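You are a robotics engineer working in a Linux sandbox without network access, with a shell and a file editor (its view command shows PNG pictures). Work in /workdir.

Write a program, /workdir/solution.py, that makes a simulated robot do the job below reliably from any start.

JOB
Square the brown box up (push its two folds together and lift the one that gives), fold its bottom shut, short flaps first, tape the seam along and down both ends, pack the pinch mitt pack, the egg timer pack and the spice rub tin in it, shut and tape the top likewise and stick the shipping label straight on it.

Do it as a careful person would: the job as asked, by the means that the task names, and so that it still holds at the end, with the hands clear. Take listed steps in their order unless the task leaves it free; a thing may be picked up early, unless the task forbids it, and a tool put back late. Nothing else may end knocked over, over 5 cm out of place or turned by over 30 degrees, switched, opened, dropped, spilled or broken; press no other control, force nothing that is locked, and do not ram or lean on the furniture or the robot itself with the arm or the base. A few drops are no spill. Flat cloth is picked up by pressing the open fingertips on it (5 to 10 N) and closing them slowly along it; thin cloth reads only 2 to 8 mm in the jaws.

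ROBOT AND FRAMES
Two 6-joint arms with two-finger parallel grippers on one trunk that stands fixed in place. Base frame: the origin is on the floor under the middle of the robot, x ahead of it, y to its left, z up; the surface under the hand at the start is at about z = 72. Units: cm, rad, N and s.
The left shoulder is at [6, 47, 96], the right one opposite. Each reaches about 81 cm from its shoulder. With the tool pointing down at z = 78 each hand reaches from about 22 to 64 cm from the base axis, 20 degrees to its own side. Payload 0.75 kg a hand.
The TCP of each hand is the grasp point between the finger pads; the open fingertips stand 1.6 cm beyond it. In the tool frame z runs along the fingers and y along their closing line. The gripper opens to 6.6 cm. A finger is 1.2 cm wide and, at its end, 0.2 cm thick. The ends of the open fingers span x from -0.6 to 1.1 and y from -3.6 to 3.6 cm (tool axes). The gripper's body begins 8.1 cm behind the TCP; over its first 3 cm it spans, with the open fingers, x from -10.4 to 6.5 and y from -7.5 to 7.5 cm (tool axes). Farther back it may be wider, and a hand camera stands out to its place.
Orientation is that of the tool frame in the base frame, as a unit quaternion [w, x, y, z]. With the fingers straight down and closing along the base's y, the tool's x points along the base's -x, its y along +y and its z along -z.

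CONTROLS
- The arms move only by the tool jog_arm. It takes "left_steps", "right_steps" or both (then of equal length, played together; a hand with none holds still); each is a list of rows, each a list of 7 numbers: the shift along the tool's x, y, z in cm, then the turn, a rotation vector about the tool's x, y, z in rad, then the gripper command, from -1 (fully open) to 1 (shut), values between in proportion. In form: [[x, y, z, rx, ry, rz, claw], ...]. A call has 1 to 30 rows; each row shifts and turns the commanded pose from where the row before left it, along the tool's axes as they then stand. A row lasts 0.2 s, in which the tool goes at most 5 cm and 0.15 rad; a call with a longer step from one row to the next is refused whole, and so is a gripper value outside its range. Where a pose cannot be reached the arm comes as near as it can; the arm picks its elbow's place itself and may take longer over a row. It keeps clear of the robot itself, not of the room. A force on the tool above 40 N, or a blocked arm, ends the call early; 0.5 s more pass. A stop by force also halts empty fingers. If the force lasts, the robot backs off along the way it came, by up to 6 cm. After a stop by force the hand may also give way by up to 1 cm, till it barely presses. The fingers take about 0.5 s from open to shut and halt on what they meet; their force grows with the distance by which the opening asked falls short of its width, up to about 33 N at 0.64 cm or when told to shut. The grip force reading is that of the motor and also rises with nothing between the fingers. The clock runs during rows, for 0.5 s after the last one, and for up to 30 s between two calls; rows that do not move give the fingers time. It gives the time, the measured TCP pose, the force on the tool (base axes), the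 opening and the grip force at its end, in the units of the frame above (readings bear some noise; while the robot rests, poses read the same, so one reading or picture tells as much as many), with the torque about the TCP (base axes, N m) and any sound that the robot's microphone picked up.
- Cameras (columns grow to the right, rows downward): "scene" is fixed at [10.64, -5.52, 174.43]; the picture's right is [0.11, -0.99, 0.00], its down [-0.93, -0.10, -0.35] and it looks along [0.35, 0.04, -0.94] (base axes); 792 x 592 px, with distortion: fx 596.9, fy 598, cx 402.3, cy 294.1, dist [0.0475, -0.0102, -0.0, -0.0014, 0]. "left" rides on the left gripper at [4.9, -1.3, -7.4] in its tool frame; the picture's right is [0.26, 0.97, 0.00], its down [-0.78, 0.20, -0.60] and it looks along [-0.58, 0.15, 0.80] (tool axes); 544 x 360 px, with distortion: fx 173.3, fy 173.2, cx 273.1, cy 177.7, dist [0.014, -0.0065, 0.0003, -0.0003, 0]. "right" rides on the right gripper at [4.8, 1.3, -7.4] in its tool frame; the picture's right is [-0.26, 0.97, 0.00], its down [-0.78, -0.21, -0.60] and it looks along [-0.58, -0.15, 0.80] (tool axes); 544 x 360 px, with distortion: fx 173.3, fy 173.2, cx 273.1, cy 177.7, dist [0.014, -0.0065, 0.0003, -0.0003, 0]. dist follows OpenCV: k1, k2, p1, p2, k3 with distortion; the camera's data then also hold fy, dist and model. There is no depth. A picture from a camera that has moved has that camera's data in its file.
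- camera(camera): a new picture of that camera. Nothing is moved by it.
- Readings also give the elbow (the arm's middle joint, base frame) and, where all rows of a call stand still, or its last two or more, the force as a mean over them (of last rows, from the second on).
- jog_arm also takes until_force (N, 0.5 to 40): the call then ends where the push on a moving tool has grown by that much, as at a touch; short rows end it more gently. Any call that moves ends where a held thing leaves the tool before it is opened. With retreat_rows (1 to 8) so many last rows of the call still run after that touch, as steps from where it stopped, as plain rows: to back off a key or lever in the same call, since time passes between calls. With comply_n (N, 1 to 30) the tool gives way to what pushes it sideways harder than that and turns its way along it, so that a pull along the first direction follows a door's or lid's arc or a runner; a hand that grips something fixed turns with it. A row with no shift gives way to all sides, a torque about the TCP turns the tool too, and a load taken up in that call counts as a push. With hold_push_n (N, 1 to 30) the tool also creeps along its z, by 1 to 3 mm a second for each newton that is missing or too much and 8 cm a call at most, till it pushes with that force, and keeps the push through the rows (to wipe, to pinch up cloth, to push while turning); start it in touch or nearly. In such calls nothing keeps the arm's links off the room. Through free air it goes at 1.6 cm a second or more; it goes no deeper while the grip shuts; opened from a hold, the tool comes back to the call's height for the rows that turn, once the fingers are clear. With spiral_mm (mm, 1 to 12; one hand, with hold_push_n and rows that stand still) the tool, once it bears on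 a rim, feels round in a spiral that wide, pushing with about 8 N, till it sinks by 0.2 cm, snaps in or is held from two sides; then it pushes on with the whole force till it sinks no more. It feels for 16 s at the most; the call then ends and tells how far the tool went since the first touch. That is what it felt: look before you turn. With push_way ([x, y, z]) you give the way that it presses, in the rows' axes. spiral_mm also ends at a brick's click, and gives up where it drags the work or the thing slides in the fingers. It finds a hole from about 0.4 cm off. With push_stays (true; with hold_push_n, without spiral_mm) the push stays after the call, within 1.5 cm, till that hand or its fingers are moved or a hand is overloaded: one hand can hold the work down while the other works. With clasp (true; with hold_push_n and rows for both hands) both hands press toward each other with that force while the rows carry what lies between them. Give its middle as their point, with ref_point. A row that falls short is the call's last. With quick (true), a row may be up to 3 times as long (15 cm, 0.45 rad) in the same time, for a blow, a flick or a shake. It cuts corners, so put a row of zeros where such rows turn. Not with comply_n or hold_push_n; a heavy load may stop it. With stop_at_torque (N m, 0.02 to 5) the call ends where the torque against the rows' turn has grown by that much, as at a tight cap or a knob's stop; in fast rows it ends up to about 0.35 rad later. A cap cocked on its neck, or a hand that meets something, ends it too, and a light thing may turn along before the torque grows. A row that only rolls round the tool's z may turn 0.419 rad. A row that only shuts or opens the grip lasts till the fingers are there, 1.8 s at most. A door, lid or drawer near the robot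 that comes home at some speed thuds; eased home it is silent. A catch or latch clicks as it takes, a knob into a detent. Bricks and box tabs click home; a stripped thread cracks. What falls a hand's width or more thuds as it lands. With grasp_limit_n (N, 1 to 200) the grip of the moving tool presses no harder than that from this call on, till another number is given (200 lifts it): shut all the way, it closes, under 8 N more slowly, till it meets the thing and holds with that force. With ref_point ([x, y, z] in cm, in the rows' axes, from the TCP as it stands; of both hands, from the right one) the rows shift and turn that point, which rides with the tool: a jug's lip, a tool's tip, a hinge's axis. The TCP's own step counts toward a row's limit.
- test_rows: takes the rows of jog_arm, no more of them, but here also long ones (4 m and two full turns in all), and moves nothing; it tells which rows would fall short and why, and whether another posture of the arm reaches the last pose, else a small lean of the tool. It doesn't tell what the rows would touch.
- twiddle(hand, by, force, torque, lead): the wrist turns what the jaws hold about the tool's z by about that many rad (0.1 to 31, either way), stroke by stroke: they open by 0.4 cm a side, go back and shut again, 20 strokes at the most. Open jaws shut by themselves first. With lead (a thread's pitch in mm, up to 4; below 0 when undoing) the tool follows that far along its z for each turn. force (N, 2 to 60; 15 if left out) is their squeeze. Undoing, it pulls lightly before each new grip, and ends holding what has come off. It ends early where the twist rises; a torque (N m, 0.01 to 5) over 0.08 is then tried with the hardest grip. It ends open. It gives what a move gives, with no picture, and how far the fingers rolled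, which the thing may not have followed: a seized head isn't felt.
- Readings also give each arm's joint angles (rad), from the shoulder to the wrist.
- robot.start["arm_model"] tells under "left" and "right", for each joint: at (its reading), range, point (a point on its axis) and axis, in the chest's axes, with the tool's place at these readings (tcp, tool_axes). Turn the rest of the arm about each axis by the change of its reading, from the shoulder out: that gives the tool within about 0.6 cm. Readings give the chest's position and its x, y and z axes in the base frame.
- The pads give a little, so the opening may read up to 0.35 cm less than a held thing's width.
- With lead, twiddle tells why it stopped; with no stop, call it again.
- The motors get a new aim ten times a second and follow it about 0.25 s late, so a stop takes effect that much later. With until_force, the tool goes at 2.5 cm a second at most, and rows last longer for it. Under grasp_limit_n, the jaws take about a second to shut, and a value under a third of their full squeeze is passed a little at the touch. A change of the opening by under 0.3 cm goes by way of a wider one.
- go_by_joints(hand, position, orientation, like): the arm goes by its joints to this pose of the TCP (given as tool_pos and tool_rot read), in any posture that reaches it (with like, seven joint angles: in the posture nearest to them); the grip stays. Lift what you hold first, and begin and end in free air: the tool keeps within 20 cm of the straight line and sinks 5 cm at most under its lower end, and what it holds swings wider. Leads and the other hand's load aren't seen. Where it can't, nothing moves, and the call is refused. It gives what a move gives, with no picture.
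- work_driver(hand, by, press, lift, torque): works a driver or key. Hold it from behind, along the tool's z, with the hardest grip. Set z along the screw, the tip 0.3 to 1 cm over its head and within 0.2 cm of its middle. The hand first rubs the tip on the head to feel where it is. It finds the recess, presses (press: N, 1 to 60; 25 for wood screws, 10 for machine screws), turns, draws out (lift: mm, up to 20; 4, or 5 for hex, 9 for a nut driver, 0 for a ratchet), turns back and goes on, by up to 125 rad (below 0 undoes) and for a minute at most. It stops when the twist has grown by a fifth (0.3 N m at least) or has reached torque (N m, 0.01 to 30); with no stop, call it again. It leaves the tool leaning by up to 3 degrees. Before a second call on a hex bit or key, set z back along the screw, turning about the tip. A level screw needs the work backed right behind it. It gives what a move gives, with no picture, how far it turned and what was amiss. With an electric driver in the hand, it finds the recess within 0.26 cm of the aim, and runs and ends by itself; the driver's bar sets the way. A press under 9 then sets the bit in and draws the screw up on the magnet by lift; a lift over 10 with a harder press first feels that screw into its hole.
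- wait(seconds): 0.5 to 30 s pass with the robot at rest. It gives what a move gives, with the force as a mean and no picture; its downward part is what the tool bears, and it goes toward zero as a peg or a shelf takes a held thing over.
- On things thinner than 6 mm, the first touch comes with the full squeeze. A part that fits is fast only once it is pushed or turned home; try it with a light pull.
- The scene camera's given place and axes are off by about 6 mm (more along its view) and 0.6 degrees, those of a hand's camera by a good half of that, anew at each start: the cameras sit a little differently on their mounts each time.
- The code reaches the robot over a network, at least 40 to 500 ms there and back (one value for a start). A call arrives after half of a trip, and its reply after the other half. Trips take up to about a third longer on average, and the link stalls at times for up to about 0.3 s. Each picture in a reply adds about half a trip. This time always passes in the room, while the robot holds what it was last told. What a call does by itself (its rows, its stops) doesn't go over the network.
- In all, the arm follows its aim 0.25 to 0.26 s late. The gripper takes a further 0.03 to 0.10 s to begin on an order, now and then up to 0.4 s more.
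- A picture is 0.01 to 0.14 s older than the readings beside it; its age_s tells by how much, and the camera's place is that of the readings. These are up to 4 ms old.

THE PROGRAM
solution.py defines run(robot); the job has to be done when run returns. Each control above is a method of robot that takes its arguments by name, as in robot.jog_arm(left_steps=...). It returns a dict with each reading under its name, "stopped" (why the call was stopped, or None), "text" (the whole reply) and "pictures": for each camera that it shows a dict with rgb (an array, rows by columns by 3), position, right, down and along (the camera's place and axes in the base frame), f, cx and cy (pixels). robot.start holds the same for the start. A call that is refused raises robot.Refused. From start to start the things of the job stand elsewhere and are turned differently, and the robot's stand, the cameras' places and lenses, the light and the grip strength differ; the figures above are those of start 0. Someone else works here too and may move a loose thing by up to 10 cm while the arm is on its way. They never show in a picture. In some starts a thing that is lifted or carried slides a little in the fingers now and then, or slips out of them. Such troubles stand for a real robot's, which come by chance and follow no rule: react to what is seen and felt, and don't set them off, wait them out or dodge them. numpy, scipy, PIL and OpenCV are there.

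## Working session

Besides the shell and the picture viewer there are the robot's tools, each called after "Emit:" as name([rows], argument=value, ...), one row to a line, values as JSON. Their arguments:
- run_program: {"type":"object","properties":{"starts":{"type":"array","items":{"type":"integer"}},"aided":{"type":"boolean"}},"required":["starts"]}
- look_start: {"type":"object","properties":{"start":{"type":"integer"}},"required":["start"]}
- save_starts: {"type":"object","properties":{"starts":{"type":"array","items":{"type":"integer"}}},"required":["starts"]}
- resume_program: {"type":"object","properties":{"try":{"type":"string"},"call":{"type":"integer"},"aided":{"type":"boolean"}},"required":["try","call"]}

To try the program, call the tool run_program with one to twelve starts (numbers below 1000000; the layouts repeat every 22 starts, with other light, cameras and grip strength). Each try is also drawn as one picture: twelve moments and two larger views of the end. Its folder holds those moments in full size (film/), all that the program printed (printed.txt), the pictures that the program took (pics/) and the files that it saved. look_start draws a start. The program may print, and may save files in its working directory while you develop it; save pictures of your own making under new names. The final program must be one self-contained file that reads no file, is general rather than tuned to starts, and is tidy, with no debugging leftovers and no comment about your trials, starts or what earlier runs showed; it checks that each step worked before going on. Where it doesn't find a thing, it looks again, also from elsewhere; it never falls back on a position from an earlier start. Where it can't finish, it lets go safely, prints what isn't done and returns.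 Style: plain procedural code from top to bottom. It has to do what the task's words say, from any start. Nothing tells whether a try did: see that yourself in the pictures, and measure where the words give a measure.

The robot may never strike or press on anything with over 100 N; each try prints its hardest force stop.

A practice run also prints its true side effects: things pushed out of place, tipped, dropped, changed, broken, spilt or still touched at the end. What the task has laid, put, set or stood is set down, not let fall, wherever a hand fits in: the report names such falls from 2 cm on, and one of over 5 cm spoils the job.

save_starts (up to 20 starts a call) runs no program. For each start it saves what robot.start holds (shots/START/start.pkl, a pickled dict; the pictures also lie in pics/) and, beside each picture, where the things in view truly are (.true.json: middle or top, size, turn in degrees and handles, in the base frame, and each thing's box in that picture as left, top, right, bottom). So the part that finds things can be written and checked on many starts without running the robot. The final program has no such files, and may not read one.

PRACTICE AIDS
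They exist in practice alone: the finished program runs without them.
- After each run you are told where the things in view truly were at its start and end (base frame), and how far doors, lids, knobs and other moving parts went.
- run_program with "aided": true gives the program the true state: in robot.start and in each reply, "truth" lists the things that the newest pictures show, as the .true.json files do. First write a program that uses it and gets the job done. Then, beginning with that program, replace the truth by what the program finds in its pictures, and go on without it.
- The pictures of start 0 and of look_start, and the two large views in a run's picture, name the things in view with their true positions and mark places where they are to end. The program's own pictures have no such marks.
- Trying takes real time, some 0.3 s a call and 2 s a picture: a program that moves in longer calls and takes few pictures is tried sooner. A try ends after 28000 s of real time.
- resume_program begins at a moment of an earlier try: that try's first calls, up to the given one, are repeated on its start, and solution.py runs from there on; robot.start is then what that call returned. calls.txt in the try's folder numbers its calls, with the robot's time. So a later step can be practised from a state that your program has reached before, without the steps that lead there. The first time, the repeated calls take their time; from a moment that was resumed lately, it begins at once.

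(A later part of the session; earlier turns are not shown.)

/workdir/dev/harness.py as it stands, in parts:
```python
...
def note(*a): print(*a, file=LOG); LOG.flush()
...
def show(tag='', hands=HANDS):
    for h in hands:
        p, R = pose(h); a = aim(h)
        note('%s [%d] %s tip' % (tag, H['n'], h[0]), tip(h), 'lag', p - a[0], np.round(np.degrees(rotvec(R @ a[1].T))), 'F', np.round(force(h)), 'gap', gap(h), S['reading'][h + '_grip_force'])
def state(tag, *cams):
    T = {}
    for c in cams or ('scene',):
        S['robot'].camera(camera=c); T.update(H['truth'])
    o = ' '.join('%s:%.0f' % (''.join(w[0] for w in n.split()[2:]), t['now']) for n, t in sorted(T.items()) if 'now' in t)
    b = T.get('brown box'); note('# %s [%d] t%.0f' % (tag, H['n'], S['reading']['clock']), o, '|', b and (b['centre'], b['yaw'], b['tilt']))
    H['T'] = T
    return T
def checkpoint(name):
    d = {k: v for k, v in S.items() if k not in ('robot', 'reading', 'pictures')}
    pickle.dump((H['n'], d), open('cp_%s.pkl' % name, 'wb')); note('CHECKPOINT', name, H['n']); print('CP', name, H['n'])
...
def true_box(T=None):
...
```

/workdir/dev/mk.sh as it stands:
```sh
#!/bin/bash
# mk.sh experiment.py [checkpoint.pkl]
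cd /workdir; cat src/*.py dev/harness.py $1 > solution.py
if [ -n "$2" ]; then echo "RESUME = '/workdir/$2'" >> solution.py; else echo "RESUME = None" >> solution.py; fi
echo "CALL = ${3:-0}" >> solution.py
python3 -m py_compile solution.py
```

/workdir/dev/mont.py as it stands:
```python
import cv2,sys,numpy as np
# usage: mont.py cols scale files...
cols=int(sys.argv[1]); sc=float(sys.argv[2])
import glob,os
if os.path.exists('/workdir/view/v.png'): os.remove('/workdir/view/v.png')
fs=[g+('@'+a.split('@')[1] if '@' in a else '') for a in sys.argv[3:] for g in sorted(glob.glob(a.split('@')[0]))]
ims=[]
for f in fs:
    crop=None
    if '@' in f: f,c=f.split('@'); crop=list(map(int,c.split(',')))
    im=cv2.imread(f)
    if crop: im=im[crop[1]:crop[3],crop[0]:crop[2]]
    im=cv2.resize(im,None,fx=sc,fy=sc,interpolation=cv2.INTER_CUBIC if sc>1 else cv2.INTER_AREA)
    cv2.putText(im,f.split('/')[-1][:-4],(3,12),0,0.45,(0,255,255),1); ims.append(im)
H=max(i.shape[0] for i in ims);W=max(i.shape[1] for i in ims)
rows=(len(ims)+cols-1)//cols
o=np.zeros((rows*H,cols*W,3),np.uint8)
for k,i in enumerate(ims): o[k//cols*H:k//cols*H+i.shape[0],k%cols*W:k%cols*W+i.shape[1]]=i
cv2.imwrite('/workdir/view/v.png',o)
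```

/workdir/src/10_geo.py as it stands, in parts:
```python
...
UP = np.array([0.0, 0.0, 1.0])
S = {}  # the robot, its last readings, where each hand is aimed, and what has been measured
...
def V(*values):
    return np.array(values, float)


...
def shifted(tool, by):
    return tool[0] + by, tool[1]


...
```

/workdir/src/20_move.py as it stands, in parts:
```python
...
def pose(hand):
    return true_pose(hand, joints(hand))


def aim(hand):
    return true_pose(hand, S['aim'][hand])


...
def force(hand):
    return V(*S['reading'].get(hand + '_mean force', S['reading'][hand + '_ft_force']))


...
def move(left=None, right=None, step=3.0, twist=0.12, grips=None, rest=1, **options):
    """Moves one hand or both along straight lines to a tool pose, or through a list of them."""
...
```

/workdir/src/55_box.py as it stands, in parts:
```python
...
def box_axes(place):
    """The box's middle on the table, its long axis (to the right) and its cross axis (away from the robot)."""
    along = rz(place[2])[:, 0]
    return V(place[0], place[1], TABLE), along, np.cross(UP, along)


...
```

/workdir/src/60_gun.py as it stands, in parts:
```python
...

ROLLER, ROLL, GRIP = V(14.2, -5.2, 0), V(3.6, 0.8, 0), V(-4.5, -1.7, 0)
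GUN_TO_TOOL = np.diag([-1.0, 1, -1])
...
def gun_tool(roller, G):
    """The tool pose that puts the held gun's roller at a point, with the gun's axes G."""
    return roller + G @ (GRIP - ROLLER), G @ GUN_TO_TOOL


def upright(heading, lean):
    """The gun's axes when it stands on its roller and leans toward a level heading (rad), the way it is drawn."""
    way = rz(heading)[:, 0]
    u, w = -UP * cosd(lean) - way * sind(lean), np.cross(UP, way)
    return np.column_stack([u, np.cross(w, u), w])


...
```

View /workdir/view/v.png

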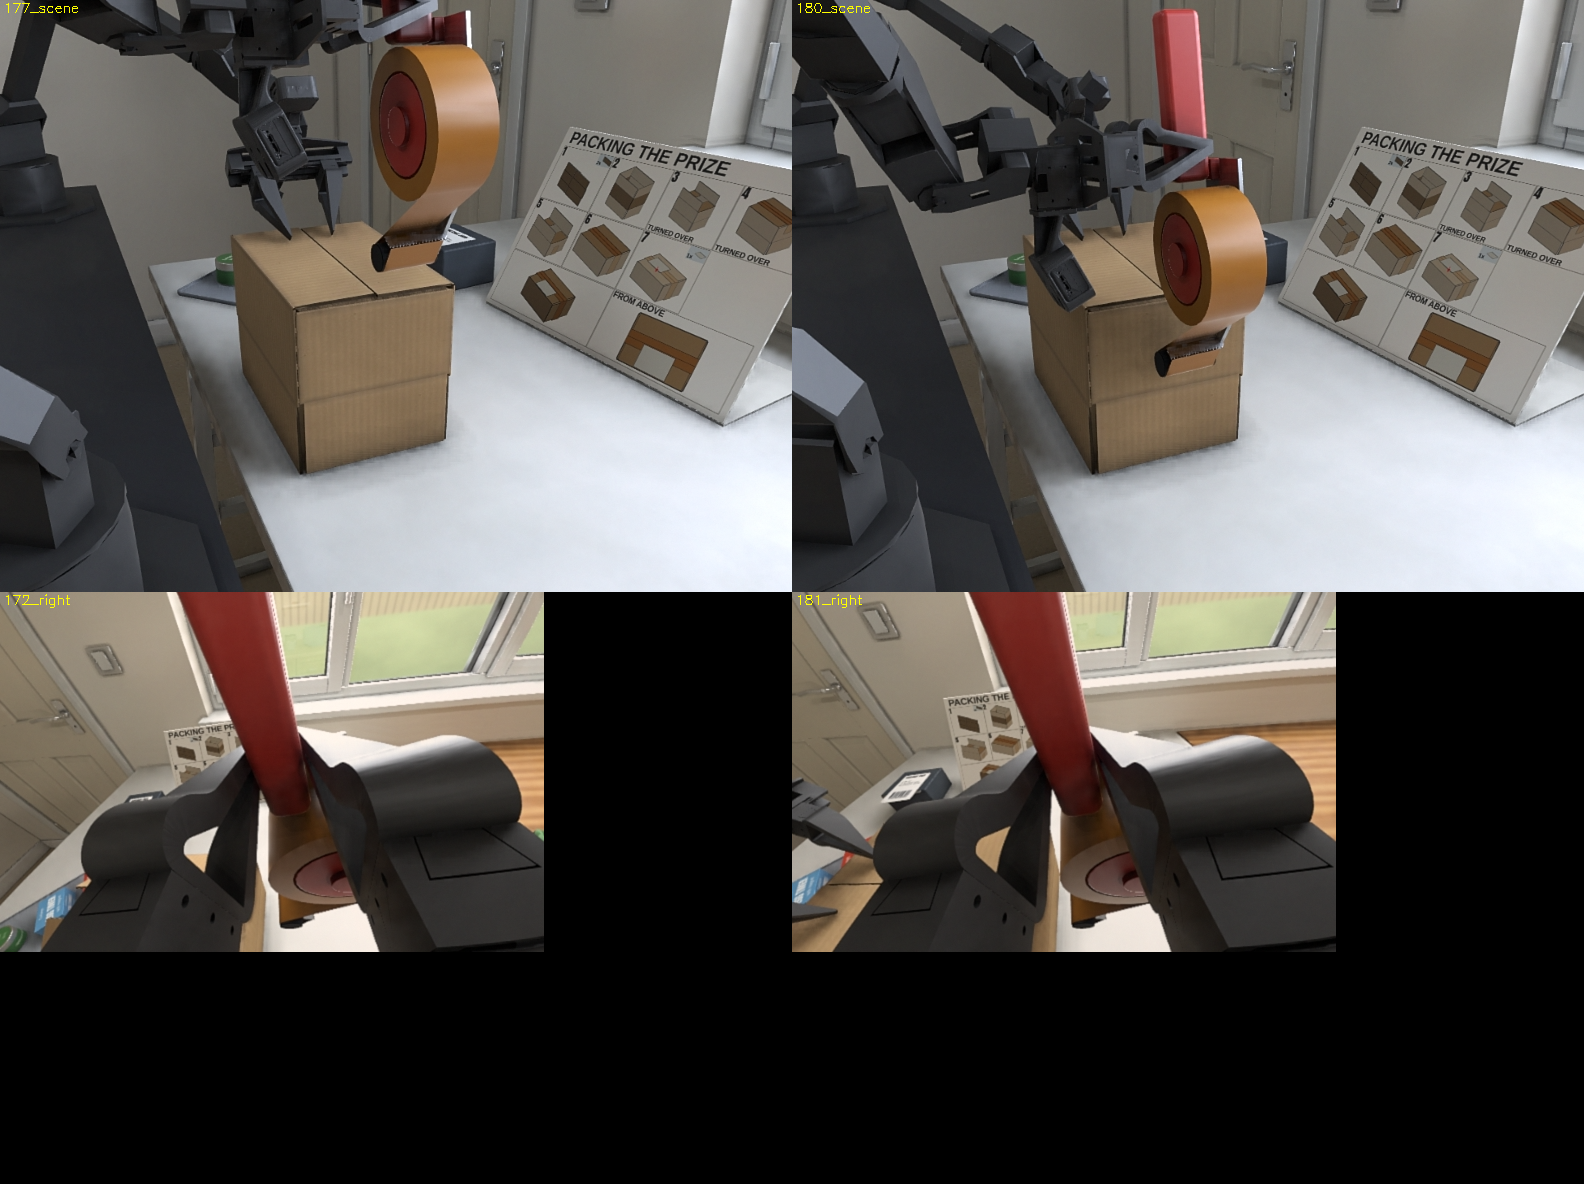

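```bash
cd /workdir; python3 dev/mont.py 2 5 runs/036_start3/177_scene.png@340,170,500,290 runs/036_start3/180_scene.png@340,290,500,410; cp view/v.png view/w.png
cat > dev/e18.py <<'E'
def experiment():
    state('0'); place = true_box(); middle, along, across = box_axes(place)
    def gun(a, z, lean): return gun_tool(middle - along * a + UP * (18.5 + z), upright(place[2] + np.pi, lean))
    def go(*ways, **k):
        r = move(right=[gun(*w) for w in ways], step=0.5, twist=0.06, **k); show(str(ways[-1]), ['right']); state('', 'scene')
    go((-12.3, -4.5, 10)); go((-12.3, -2, 10)); go((-12.3, 0, 10), (-12.2, 0.5, 15), (-11.5, 0.6, 25)); go((-8, 0.5, 30)); go((-2, 0.5, 30)); checkpoint('half')
E
dev/mk.sh dev/e18.py runs/036_start3/cp_ready.pkl
```

```text
(no output)
```

View /workdir/view/w.png

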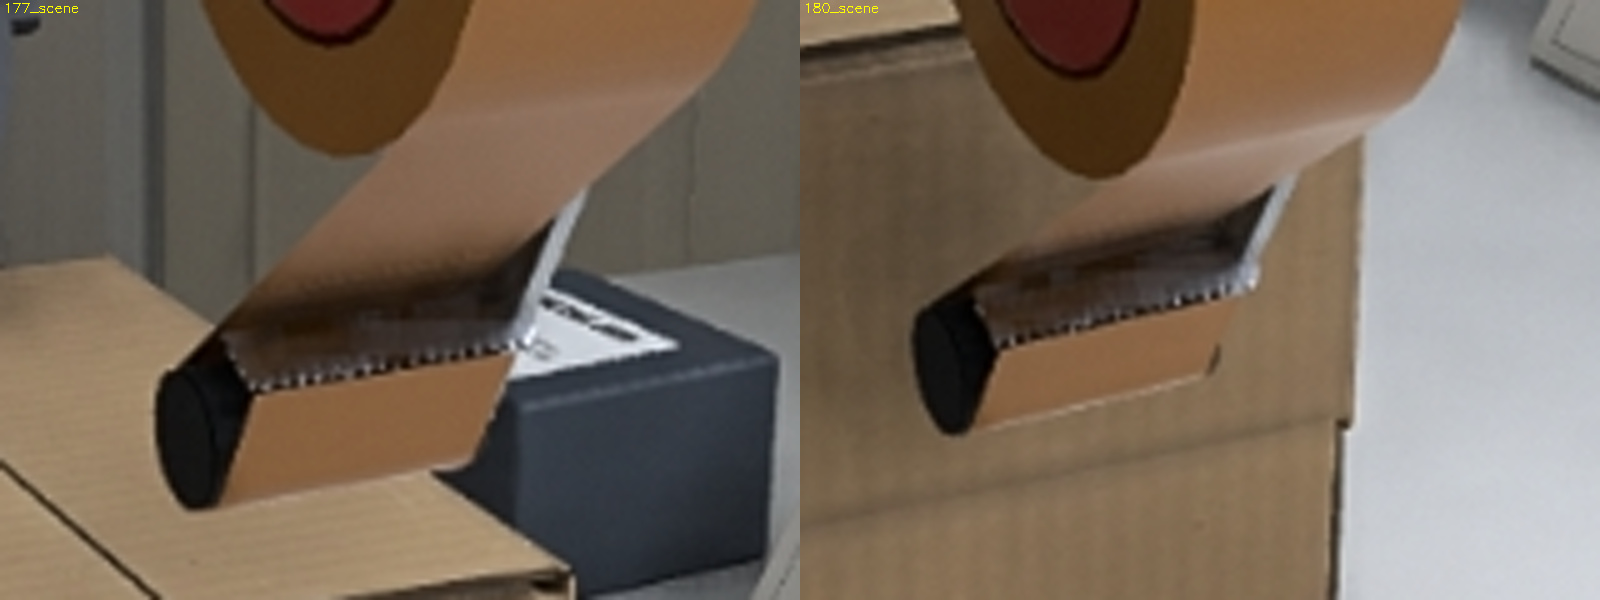

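Emit:
resume_program(try="036_start3", call=181, aided=true)

```text
start 3: the program ran to its end; ended at 415 s after 13 calls; force stops 0; side effects: parcel back bottom is still touched; parcel front bottom is still touched; parcel gun is still touched; picture: runs/037_start3/film.png
truly, at the start (base frame, cm): brown box middle [39.9, -10.8, 72.2], turned -73.0 degrees; pinch mitt pack middle [47.4, 15.0, 74.4], turned 37.0 degrees; brown box inside top [35.6, -12.2, 80.3], turned -73.0 degrees; egg timer pack middle [41.5, 21.8, 74.2], turned 41.0 degrees; spice rub tin middle [35.5, 28.8, 74.4], turned 41.0 degrees; shipping label middle [66.6, 18.4, 79.5], turned -83.0 degrees; brown box left bottom flap middle [30.3, -9.6, 72.8], turned to 0.0 degrees (shut 90.0, open 0.0); prize tray middle [41.5, 21.8, 72.4], turned 41.0 degrees; brown box left wall middle [38.7, -7.0, 72.8], turned to 2.0 degrees (shut 90.0, open 0.0); brown box front bottom flap middle [31.2, -13.6, 72.2], turned to 0.0 degrees (shut 90.0, open 0.0); brown box left top flap middle [47.0, -4.4, 72.8], turned to 0.0 degrees (shut 90.0, open 0.0); brown box front top flap middle [48.6, -8.1, 72.2], turned to 0.0 degrees (shut 90.0, open 0.0); brown box back bottom flap middle [35.9, -28.8, 73.1], turned to 0.0 degrees (shut 90.0, open 0.0); brown box back wall middle [44.7, -26.1, 73.1], turned to 178.0 degrees (shut 90.0, open 0.0); brown box back top flap middle [53.4, -23.4, 73.1], turned to 0.0 degrees (shut 90.0, open 0.0); brown box right bottom flap middle [37.5, -32.5, 72.5], turned to -0.0 degrees (shut 90.0, open 0.0)
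truly, at the end (base frame, cm): brown box middle [28.7, -12.7, 85.1], turned -90.0 degrees; brown box inside top [36.8, -12.7, 89.6], turned -90.0 degrees; egg timer pack middle [41.4, 23.8, 74.2], turned 42.0 degrees; spice rub tin middle [35.2, 30.6, 74.4], turned 42.0 degrees; shipping label middle [66.6, 18.4, 79.5], turned -83.0 degrees; brown box left bottom flap middle [36.7, -4.9, 89.6], turned to 92.9 degrees (shut 90.0, open 0.0); red tape gun middle [36.5, -12.9, 106.2], turned -87.0 degrees; brown box left wall middle [36.8, -0.8, 85.1], turned to 88.0 degrees (shut 90.0, open 0.0); brown box front bottom flap middle [32.7, -12.7, 90.2], turned to 90.4 degrees (shut 90.0, open 0.0); brown box back bottom flap middle [41.0, -13.2, 90.2], turned to 90.6 degrees (shut 90.0, open 0.0); brown box back wall middle [45.0, -13.2, 85.1], turned to 92.0 degrees (shut 90.0, open 0.0); brown box right bottom flap middle [37.0, -21.2, 89.1], turned to 100.4 degrees (shut 90.0, open 0.0); brown box front top flap middle [28.7, -12.7, 76.0], turned to 1.1 degrees (shut 90.0, open 0.0); brown box back top flap middle [45.0, -13.2, 76.0], turned to 0.3 degrees (shut 90.0, open 0.0); brown box right wall middle [36.9, -25.2, 85.1], turned to 88.0 degrees (shut 90.0, open 0.0); brown box right top flap middle [36.9, -25.2, 76.4], turned to -0.0 degrees (shut 90.0, open 0.0)
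truly, parts that move: brown box left bottom flap turns from 90 (shut) to 0 (open) degrees: 0 at the start, 0 to 93 on the way, 92.9 at the end; brown box left wall turns from 90 (shut) to 0 (open) degrees: 2 at the start, 2 to 88.2 on the way, 88 at the end; brown box front bottom flap turns from 90 (shut) to 0 (open) degrees: 0 at the start, 0 to 90.4 on the way, 90.4 at the end; brown box left top flap turns from 90 (shut) to 0 (open) degrees: 0 at the start, 0 to 0 on the way, 0 at the end; brown box front top flap turns from 90 (shut) to 0 (open) degrees: 0 at the start, 0 to 1.3 on the way, 1.1 at the end; brown box back bottom flap turns from 90 (shut) to 0 (open) degrees: 0 at the start, 0 to 90.6 on the way, 90.6 at the end; brown box back wall turns from 90 (shut) to 0 (open) degrees: 178 at the start, 91.8 to 178 on the way, 92 at the end; brown box back top flap turns from 90 (shut) to 0 (open) degrees: 0 at the start, 0 to 0.3 on the way, 0.3 at the end
CP half 194
```

```bash
cd /workdir; dev/L 200; R=$(ls -d runs/* | tail -1); python3 dev/mont.py 3 1.6 $(for f in $R/*_scene.png; do echo $f@180,60,560,480; done)
```

```text
runs/037_start3
# 0 [182] t396 bbf:90 btf:0 bw:92 fbf:90 ftf:1 lbf:93 rbf:100 rtf:-0 rw:88 | ([28.7, -12.7, 85.1], -90.0, 90)
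   true box [ 36.85 -13.    85.1 ] -89.8 dz 0.0
(-12.3, -4.5, 10) [185] r tip [ 38.54 -25.72 105.1 ] lag [ 0.04 -0.26 -0.16] [-1.  0. -1.] F [-4. -9. -2.] gap 2.2 24.0
#  [186] t400 bbf:90 btf:0 bw:92 fbf:90 ftf:1 lbf:93 lw:88 rbf:100 rw:88 | ([28.7, -12.7, 85.1], -90.0, 90)
(-12.3, -2, 10) [187] r tip [ 38.59 -25.46 107.39] lag [ 0.08 -0.01 -0.35] [-2.  1. -0.] F [  2.  -3. -12.] gap 2.2 23.8
#  [188] t402 bbf:90 btf:0 bw:92 fbf:90 ftf:1 lbf:93 lw:88 rbf:100 rw:88 | ([28.7, -12.7, 85.1], -90.0, 90)
(-11.5, 0.6, 25) [189] r tip [ 38.65 -19.81 109.57] lag [ 0.17 -0.14 -0.18] [-2.  0. -1.] F [-3. -9. -4.] gap 2.2 24.1
#  [190] t407 bbf:91 btf:0 bw:92 fbf:90 ftf:1 lbf:93 lw:88 rbf:100 rw:88 | ([28.7, -12.7, 85.1], -90.0, 90)
   call 191 ['heard: rip, rip']
(-8, 0.5, 30) [191] r tip [ 38.5  -14.48 109.34] lag [0.04 0.07 0.17] [-2. -1. -0.] F [ -1. -12.   2.] gap 2.2 24.2
#  [192] t411 bbf:91 btf:0 bw:92 fbf:90 ftf:1 lbf:93 lw:88 rbf:100 rw:88 | ([28.7, -12.7, 85.1], -90.0, 90)
   call 193 ['heard: rip, rip']
(-2, 0.5, 30) [193] r tip [ 38.34  -8.42 109.29] lag [-0.09  0.13  0.13] [-2. -0. -0.] F [ -1. -12.   1.] gap 2.2 24.1
#  [194] t415 bbf:91 btf:0 bw:92 fbf:90 ftf:1 lbf:93 lw:88 rbf:100 rw:88 | ([28.7, -12.7, 85.1], -90.0, 90)
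CHECKPOINT half 194
```

View /workdir/view/v.png

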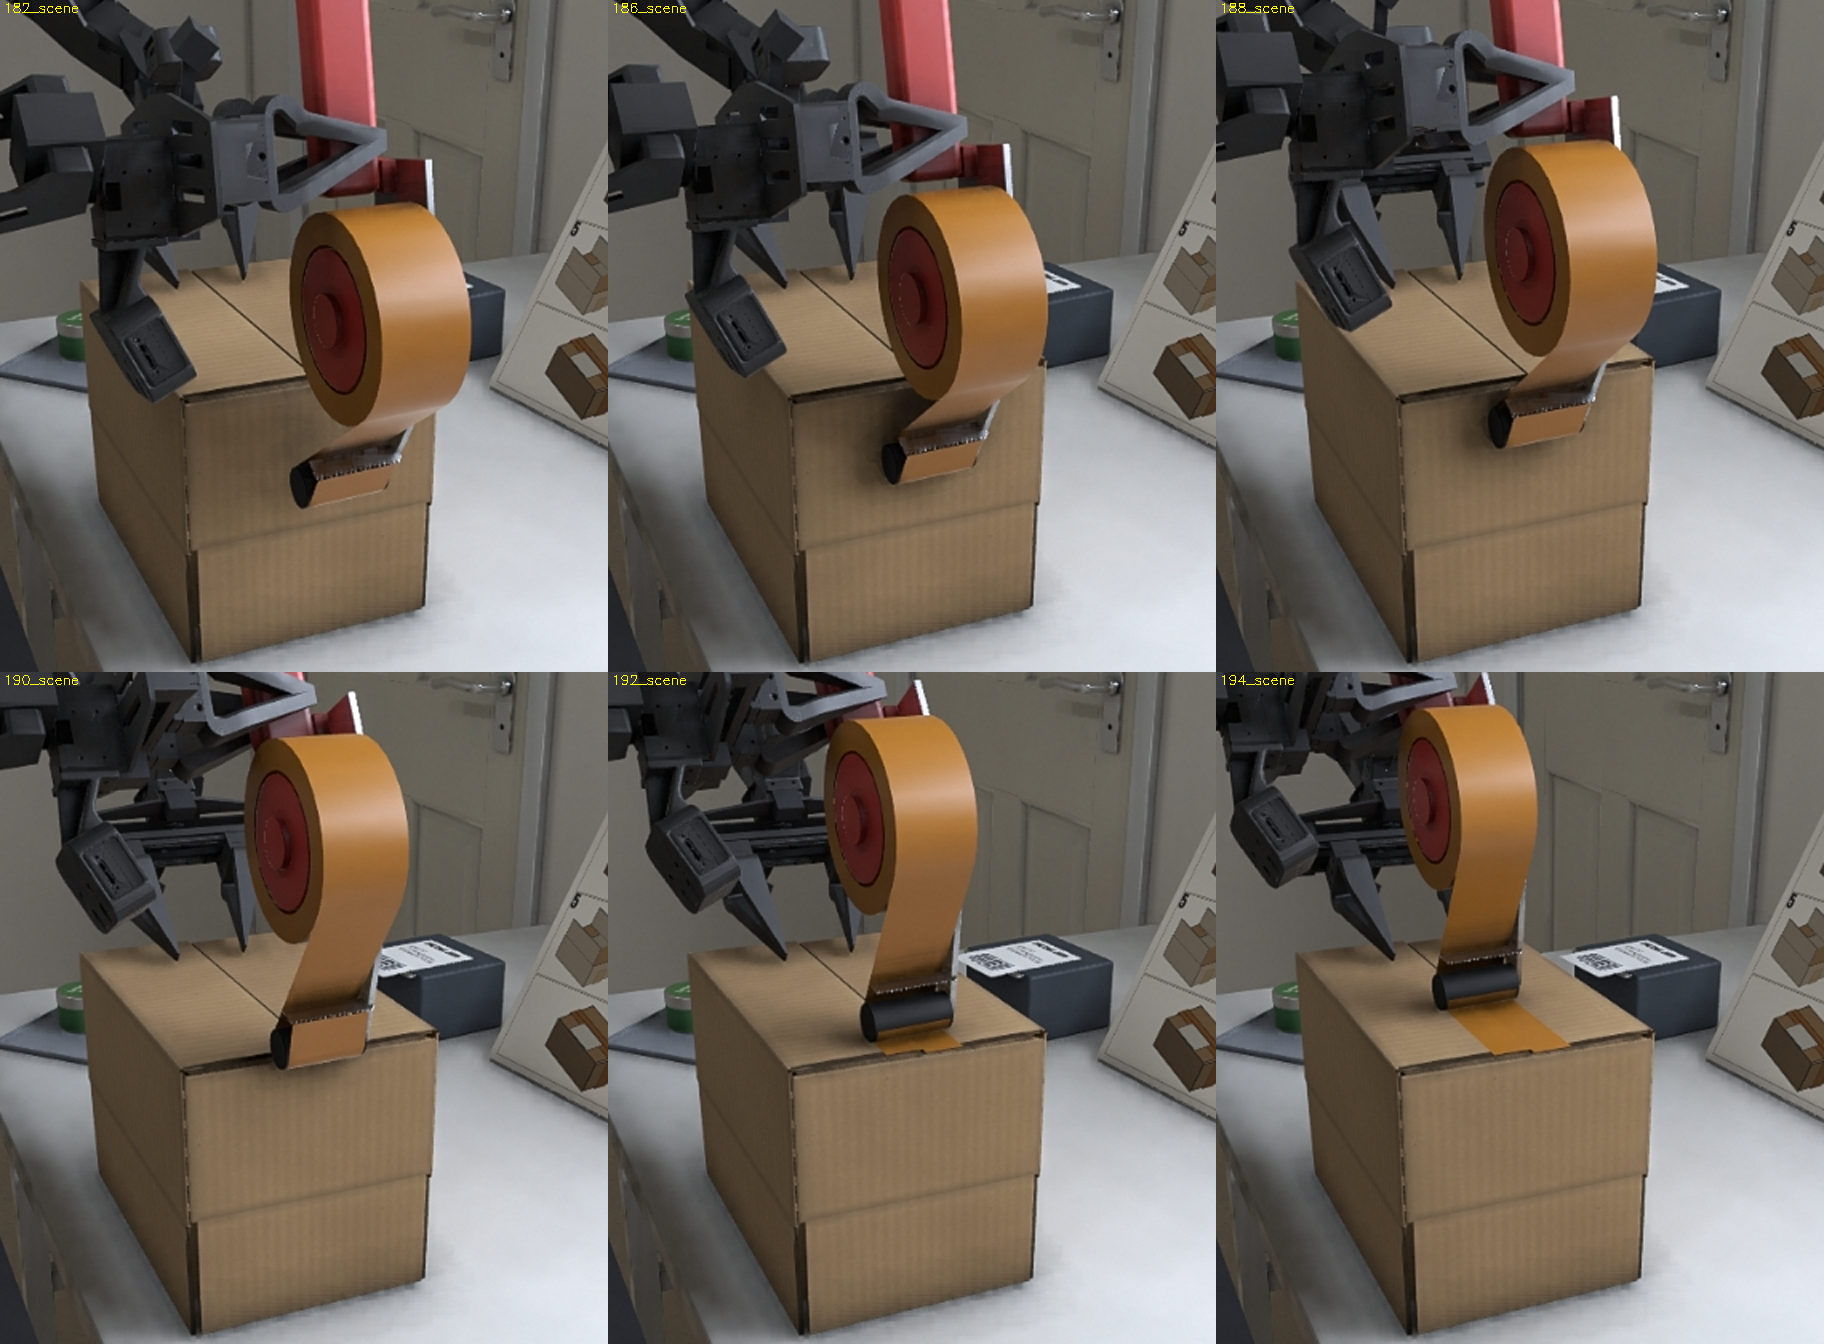

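```bash
cd /workdir
python3 - <<'E'
p='dev/harness.py'; s=open(p).read()
s=s.replace("'F', np.round(force(h)), 'gap'","'F', np.round(force(h)), 'T', V(*S['reading'][h + '_wrist_torque']), 'gap'")
open(p,'w').write(s)
E
cat > dev/e19.py <<'E'
def experiment():
    state('0'); place = true_box(); middle, along, across = box_axes(place)
    def gun(a, z, lean): return gun_tool(middle - along * a + UP * (18.5 + z), upright(place[2] + np.pi, lean))
    def go(*ways, **k):
        r = move(right=[gun(*w) for w in ways], step=0.5, twist=0.06, **k); show(str(ways[-1]), ['right']); state('', 'scene')
    move(left=shifted(aim('left'), UP * 4), step=0.5); move(left=shifted(aim('left'), UP * 3 - along * 22), step=2); state('free')
    go((12, 0.5, 30)); go((13.3, 0.3, 38), (13.6, -1, 42), (13, -2, 44)); go((12.5, -5, 45)); go((12.5, -5, 20)); go((15, -5, 0)); go((18, -3, 0)); go((16, 8, 0))
E
dev/mk.sh dev/e19.py runs/037_start3/cp_half.pkl
```

```text
(no output)
```

Emit:
resume_program(try="037_start3", call=194, aided=true)

```text
start 3: the program ran to its end; ended at 453 s after 18 calls; force stops 0; side effects: parcel gun is still touched; picture: runs/038_start3/film.png
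truly, at the start (base frame, cm): brown box middle [39.9, -10.8, 72.2], turned -73.0 degrees; pinch mitt pack middle [47.4, 15.0, 74.4], turned 37.0 degrees; brown box inside top [35.6, -12.2, 80.3], turned -73.0 degrees; egg timer pack middle [41.5, 21.8, 74.2], turned 41.0 degrees; spice rub tin middle [35.5, 28.8, 74.4], turned 41.0 degrees; shipping label middle [66.6, 18.4, 79.5], turned -83.0 degrees; brown box left bottom flap middle [30.3, -9.6, 72.8], turned to 0.0 degrees (shut 90.0, open 0.0); prize tray middle [41.5, 21.8, 72.4], turned 41.0 degrees; brown box left wall middle [38.7, -7.0, 72.8], turned to 2.0 degrees (shut 90.0, open 0.0); brown box front bottom flap middle [31.2, -13.6, 72.2], turned to 0.0 degrees (shut 90.0, open 0.0); brown box left top flap middle [47.0, -4.4, 72.8], turned to 0.0 degrees (shut 90.0, open 0.0); brown box front top flap middle [48.6, -8.1, 72.2], turned to 0.0 degrees (shut 90.0, open 0.0); brown box back bottom flap middle [35.9, -28.8, 73.1], turned to 0.0 degrees (shut 90.0, open 0.0); brown box back wall middle [44.7, -26.1, 73.1], turned to 178.0 degrees (shut 90.0, open 0.0); brown box back top flap middle [53.4, -23.4, 73.1], turned to 0.0 degrees (shut 90.0, open 0.0); brown box right bottom flap middle [37.5, -32.5, 72.5], turned to -0.0 degrees (shut 90.0, open 0.0)
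truly, at the end (base frame, cm): brown box middle [28.9, -12.7, 85.1], turned -90.0 degrees; pinch mitt pack middle [47.5, 17.2, 74.4], turned 39.0 degrees; brown box inside top [37.1, -12.7, 89.6], turned -90.0 degrees; spice rub tin middle [35.2, 30.6, 74.4], turned 42.0 degrees; shipping label middle [66.6, 18.4, 79.5], turned -83.0 degrees; red tape gun middle [36.5, -2.4, 110.8], turned 31.0 degrees; brown box left wall middle [37.0, -0.8, 85.1], turned to 88.0 degrees (shut 90.0, open 0.0); brown box left bottom flap middle [36.9, -4.9, 89.6], turned to 92.9 degrees (shut 90.0, open 0.0); prize tray middle [41.4, 23.9, 72.4], turned 43.0 degrees; brown box front bottom flap middle [33.0, -12.7, 90.2], turned to 90.4 degrees (shut 90.0, open 0.0); brown box back bottom flap middle [41.2, -13.2, 90.2], turned to 90.3 degrees (shut 90.0, open 0.0); brown box right bottom flap middle [37.2, -21.2, 89.1], turned to 100.3 degrees (shut 90.0, open 0.0); brown box back wall middle [45.2, -13.2, 85.1], turned to 92.0 degrees (shut 90.0, open 0.0); brown box front top flap middle [28.8, -12.7, 76.0], turned to -0.5 degrees (shut 90.0, open 0.0); brown box back top flap middle [45.1, -13.2, 76.0], turned to 1.9 degrees (shut 90.0, open 0.0); brown box right wall middle [37.1, -25.2, 85.1], turned to 88.0 degrees (shut 90.0, open 0.0)
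truly, parts that move: brown box left bottom flap turns from 90 (shut) to 0 (open) degrees: 0 at the start, 0 to 93 on the way, 92.9 at the end; brown box left wall turns from 90 (shut) to 0 (open) degrees: 2 at the start, 2 to 88 on the way, 88 at the end; brown box front bottom flap turns from 90 (shut) to 0 (open) degrees: 0 at the start, 0 to 90.4 on the way, 90.4 at the end; brown box left top flap turns from 90 (shut) to 0 (open) degrees: 0 at the start, 0 to 0 on the way, 0 at the end; brown box front top flap turns from 90 (shut) to 0 (open) degrees: 0 at the start, -1 to 1.1 on the way, -0.5 at the end; brown box back bottom flap turns from 90 (shut) to 0 (open) degrees: 0 at the start, 0 to 90.6 on the way, 90.3 at the end; brown box back wall turns from 90 (shut) to 0 (open) degrees: 178 at the start, 92 to 178 on the way, 92 at the end; brown box back top flap turns from 90 (shut) to 0 (open) degrees: 0 at the start, 0 to 1.9 on the way, 1.9 at the end
```

```bash
cd /workdir; dev/L 200; R=$(ls -d runs/* | tail -1); python3 dev/mont.py 4 1.3 $(for f in $(ls $R/*_scene.png | tail -8); do echo $f@180,20,560,480; done)
```

```text
runs/038_start3
# 0 [195] t415 bbf:91 btf:0 bw:92 fbf:90 ftf:1 lbf:93 lw:88 rbf:100 rw:88 | ([28.7, -12.7, 85.1], -90.0, 90)
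   true box [ 36.85 -13.    85.1 ] -89.8 dz 0.0
# free [198] t422 bbf:90 bw:92 fbf:90 ftf:1 lbf:93 lw:88 rbf:100 rw:88 | ([28.7, -12.7, 85.1], -90.0, 90)
   call 199 ['heard: rip, rip, rip, rip']
(12, 0.5, 30) [199] r tip [ 38.39   5.59 109.31] lag [0.02 0.14 0.14] [-2. -1. -0.] F [ -3. -18.   0.] T [-0.35 -0.05  0.35] gap 2.18 24.2
#  [200] t429 bbf:90 bw:92 fbf:90 ftf:1 lbf:93 lw:88 rbf:100 rw:88 | ([28.7, -12.7, 85.1], -90.0, 90)
(13, -2, 44) [201] r tip [ 38.31  10.69 106.61] lag [-0.03  0.04  1.97] [-2. -3. -0.] F [ 2.  9. 14.] T [-0.41  0.18 -0.1 ] gap 2.19 24.0
#  [202] t433 bbf:90 btf:0 bw:92 fbf:90 ftf:1 lbf:93 lw:88 rbf:100 | ([28.7, -12.7, 85.1], -90.0, 90)
   call 203 ['heard: rip']
(12.5, -5, 45) [203] r tip [ 38.01  10.74 101.69] lag [-0.33  0.28  0.29] [-7. -2.  0.] F [ -3. -17.   7.] T [-1.07 -0.01 -0.02] gap 2.61 24.3
#  [204] t437 bbf:90 btf:0 bw:92 fbf:90 ftf:1 lbf:93 lw:88 rbf:100 | ([28.7, -12.7, 85.1], -90.0, 90)
   call 205 ['heard: rip']
(12.5, -5, 20) [205] r tip [ 37.62   3.39 107.25] lag [-0.75  0.62  2.68] [-7. -3.  1.] F [ 2. 16. 12.] T [-1.48  0.33 -0.16] gap 2.66 24.0
#  [206] t442 bbf:90 bw:92 fbf:90 ftf:1 lbf:93 lw:88 rbf:100 rw:88 | ([28.7, -12.7, 85.1], -90.0, 90)
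   call 207 ['stopped in row 6 (right hand): the arm was blocked; the commanded pose is now the measured one']
(15, -5, 0) [207] r tip [ 37.46   1.52 108.4 ] lag [0. 0. 0.] [0. 0. 0.] F [ -2. -15.  -1.] T [-0.19 -0.14 -0.03] gap 2.68 24.2
#  [208] t444 bbf:90 bw:92 fbf:90 ftf:-1 lbf:93 lw:88 rbf:100 rw:88 | ([28.9, -12.7, 85.1], -90.0, 90)
   call 209 ['stopped in row 8 (right hand): the arm was blocked; the commanded pose is now the measured one']
(18, -3, 0) [209] r tip [ 38.     2.23 108.86] lag [0. 0. 0.] [0. 0. 0.] F [ 0. -0.  1.] T [-0.2   0.18  0.09] gap 2.84 23.4
#  [210] t447 bbf:90 bw:92 fbf:90 ftf:-1 lbf:93 lw:88 rbf:100 rw:88 | ([29.0, -12.7, 85.1], -90.0, 90)
   call 211 ['heard: rip']
(16, 8, 0) [211] r tip [ 38.25  -0.28 116.03] lag [-0.16  0.21 -1.4 ] [0. 1. 0.] F [ -0.   4. -12.] T [ 0.06 -0.24 -0.3 ] gap 2.18 19.8
#  [212] t452 bbf:90 btf:2 bw:92 fbf:90 ftf:-0 lbf:93 lw:88 rbf:100 | ([28.9, -12.7, 85.1], -90.0, 90)
```

View /workdir/view/v.png

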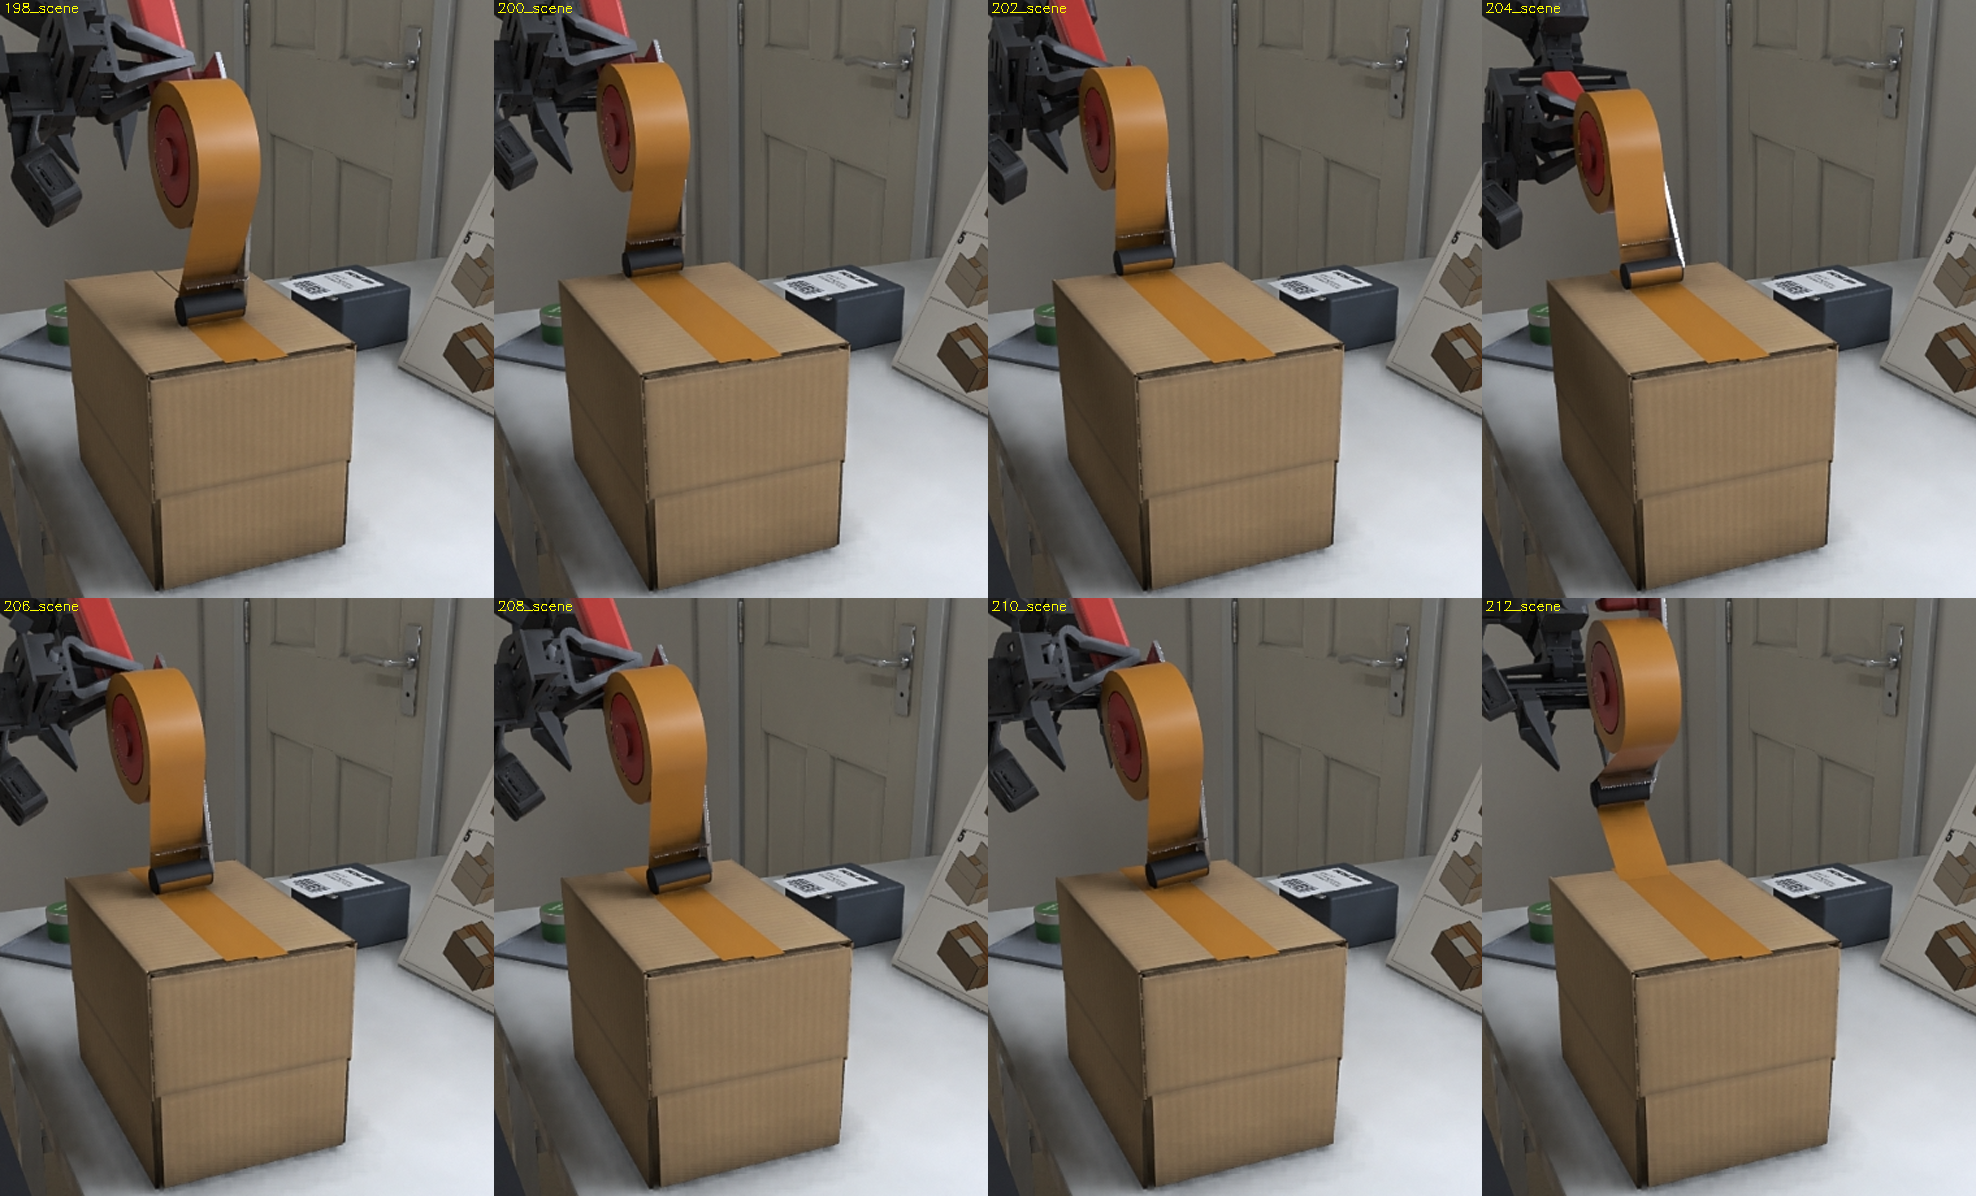

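```bash
cd /workdir; sed -i 's/ROLLER, ROLL, GRIP = V(14.2, -5.2, 0), V(3.6, 0.8, 0), V(-4.5, -1.7, 0)/ROLLER, ROLL, GRIP = V(14.15, -5.05, 0), V(3.6, 0.8, 0), V(-4.5, -1.7, 0)/' src/60_gun.py
cat > dev/e18.py <<'E'
def experiment():
    state('0'); place = true_box(); middle, along, across = box_axes(place)
    def gun(a, z, lean): return gun_tool(middle - along * a + UP * (18.5 + z), upright(place[2] + np.pi, lean))
    def go(*ways, cams=('scene',), **k):
        r = move(right=[gun(*w) for w in ways], step=0.5, twist=0.06, **k); p, R = pose('right')
        roller = p + R @ GUN_TO_TOOL @ (ROLLER - GRIP) - middle
        show(str(ways[-1]), ['right']); note('    roller a %.2f z %.2f x %.2f' % (-roller @ along, roller[2] - 18.5, roller @ across)); state('', *cams)
    go((-15, -7, 10), (-12.3, -7, 10), (-12.3, -5.5, 10)); go((-11.6, -5.5, 10), (-11.6, -4, 10)); go((-10.8, -4, 10), (-10.8, -2.5, 10)); go((-10, -2.5, 10), (-10, -1, 10))
    go((-10.5, 0, 10), (-11, 0.6, 15), (-9, 0.6, 25)); go((-2, 0.5, 30))
    move(left=shifted(aim('left'), UP * 4), step=0.5); move(left=shifted(aim('left'), UP * 3 - along * 28), step=2)
    go((8, 0.5, 35), (12, 0.5, 42)); checkpoint('edge')
    go((13, 0.5, 42)); go((14, 0.5, 42)); go((15, 0.3, 42)); go((15, -2, 44)); go((13.5, -2.5, 45)); go((13, -5, 45), cams=('scene', 'left'))
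E
dev/mk.sh dev/e18.py runs/036_start3/cp_ready.pkl
```

```text
(no output)
```

Emit:
resume_program(try="036_start3", call=181, aided=true)

```text
start 3: the program ran to its end; ended at 439 s after 22 calls; force stops 0; side effects: parcel gun is still touched; picture: runs/039_start3/film.png
truly, at the start (base frame, cm): brown box middle [39.9, -10.8, 72.2], turned -73.0 degrees; pinch mitt pack middle [47.4, 15.0, 74.4], turned 37.0 degrees; brown box inside top [35.6, -12.2, 80.3], turned -73.0 degrees; egg timer pack middle [41.5, 21.8, 74.2], turned 41.0 degrees; spice rub tin middle [35.5, 28.8, 74.4], turned 41.0 degrees; shipping label middle [66.6, 18.4, 79.5], turned -83.0 degrees; brown box left bottom flap middle [30.3, -9.6, 72.8], turned to 0.0 degrees (shut 90.0, open 0.0); prize tray middle [41.5, 21.8, 72.4], turned 41.0 degrees; brown box left wall middle [38.7, -7.0, 72.8], turned to 2.0 degrees (shut 90.0, open 0.0); brown box front bottom flap middle [31.2, -13.6, 72.2], turned to 0.0 degrees (shut 90.0, open 0.0); brown box left top flap middle [47.0, -4.4, 72.8], turned to 0.0 degrees (shut 90.0, open 0.0); brown box front top flap middle [48.6, -8.1, 72.2], turned to 0.0 degrees (shut 90.0, open 0.0); brown box back bottom flap middle [35.9, -28.8, 73.1], turned to 0.0 degrees (shut 90.0, open 0.0); brown box back wall middle [44.7, -26.1, 73.1], turned to 178.0 degrees (shut 90.0, open 0.0); brown box back top flap middle [53.4, -23.4, 73.1], turned to 0.0 degrees (shut 90.0, open 0.0); brown box right bottom flap middle [37.5, -32.5, 72.5], turned to -0.0 degrees (shut 90.0, open 0.0)
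truly, at the end (base frame, cm): brown box middle [28.9, -12.6, 85.1], turned -89.0 degrees; brown box inside top [37.0, -12.4, 89.6], turned -89.0 degrees; egg timer pack middle [41.4, 23.8, 74.2], turned 42.0 degrees; spice rub tin middle [35.2, 30.6, 74.4], turned 42.0 degrees; shipping label middle [66.6, 18.4, 79.5], turned -83.0 degrees; red tape gun middle [36.7, 6.1, 104.9], turned -87.0 degrees; brown box left bottom flap middle [36.7, -4.5, 89.6], turned to 92.9 degrees (shut 90.0, open 0.0); brown box left wall middle [36.8, -0.5, 85.1], turned to 88.0 degrees (shut 90.0, open 0.0); prize tray middle [41.4, 23.9, 72.4], turned 43.0 degrees; brown box front bottom flap middle [32.9, -12.5, 90.2], turned to 90.4 degrees (shut 90.0, open 0.0); brown box back bottom flap middle [41.2, -12.8, 90.2], turned to 90.4 degrees (shut 90.0, open 0.0); brown box left top flap middle [36.8, -0.6, 76.4], turned to 1.1 degrees (shut 90.0, open 0.0); brown box back wall middle [45.2, -12.7, 85.1], turned to 92.0 degrees (shut 90.0, open 0.0); brown box right bottom flap middle [37.4, -20.8, 89.1], turned to 100.2 degrees (shut 90.0, open 0.0); brown box front top flap middle [28.9, -12.6, 76.0], turned to 1.0 degrees (shut 90.0, open 0.0); brown box back top flap middle [45.2, -12.8, 76.0], turned to 0.3 degrees (shut 90.0, open 0.0)
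truly, parts that move: brown box left bottom flap turns from 90 (shut) to 0 (open) degrees: 0 at the start, 0 to 93 on the way, 92.9 at the end; brown box left wall turns from 90 (shut) to 0 (open) degrees: 2 at the start, 2 to 88 on the way, 88 at the end; brown box front bottom flap turns from 90 (shut) to 0 (open) degrees: 0 at the start, 0 to 90.4 on the way, 90.4 at the end; brown box left top flap turns from 90 (shut) to 0 (open) degrees: 0 at the start, 0 to 1.1 on the way, 1.1 at the end; brown box front top flap turns from 90 (shut) to 0 (open) degrees: 0 at the start, 0 to 1.1 on the way, 1 at the end; brown box back bottom flap turns from 90 (shut) to 0 (open) degrees: 0 at the start, 0 to 90.6 on the way, 90.4 at the end; brown box back wall turns from 90 (shut) to 0 (open) degrees: 178 at the start, 92 to 178 on the way, 92 at the end; brown box back top flap turns from 90 (shut) to 0 (open) degrees: 0 at the start, 0 to 0.3 on the way, 0.3 at the end
CP edge 199
on.py", line 1017, in run
    experiment()
    ~~~~~~~~~~^^
  File "solution.py", line 1048, in experiment
    go((13, 0.5, 42)); go((14, 0.5, 42)); go((15, 0.3, 42)); go((15, -2, 44)); go((13.5, -2.5, 45)); go((13, -5, 45), cams=('scene', 'left'))
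                                          ~~^^^^^^^^^^^^^^^
  File "solution.py", line 1041, in go
    r = move(right=[gun(*w) for w in ways], step=0.5, twist=0.06, **k); p, R = pose('right')
  File "solution.py", line 301, in move
    raise Trouble('the %s hand cannot follow its way' % hand)
<run_path>.Trouble: the right hand cannot follow its way
```

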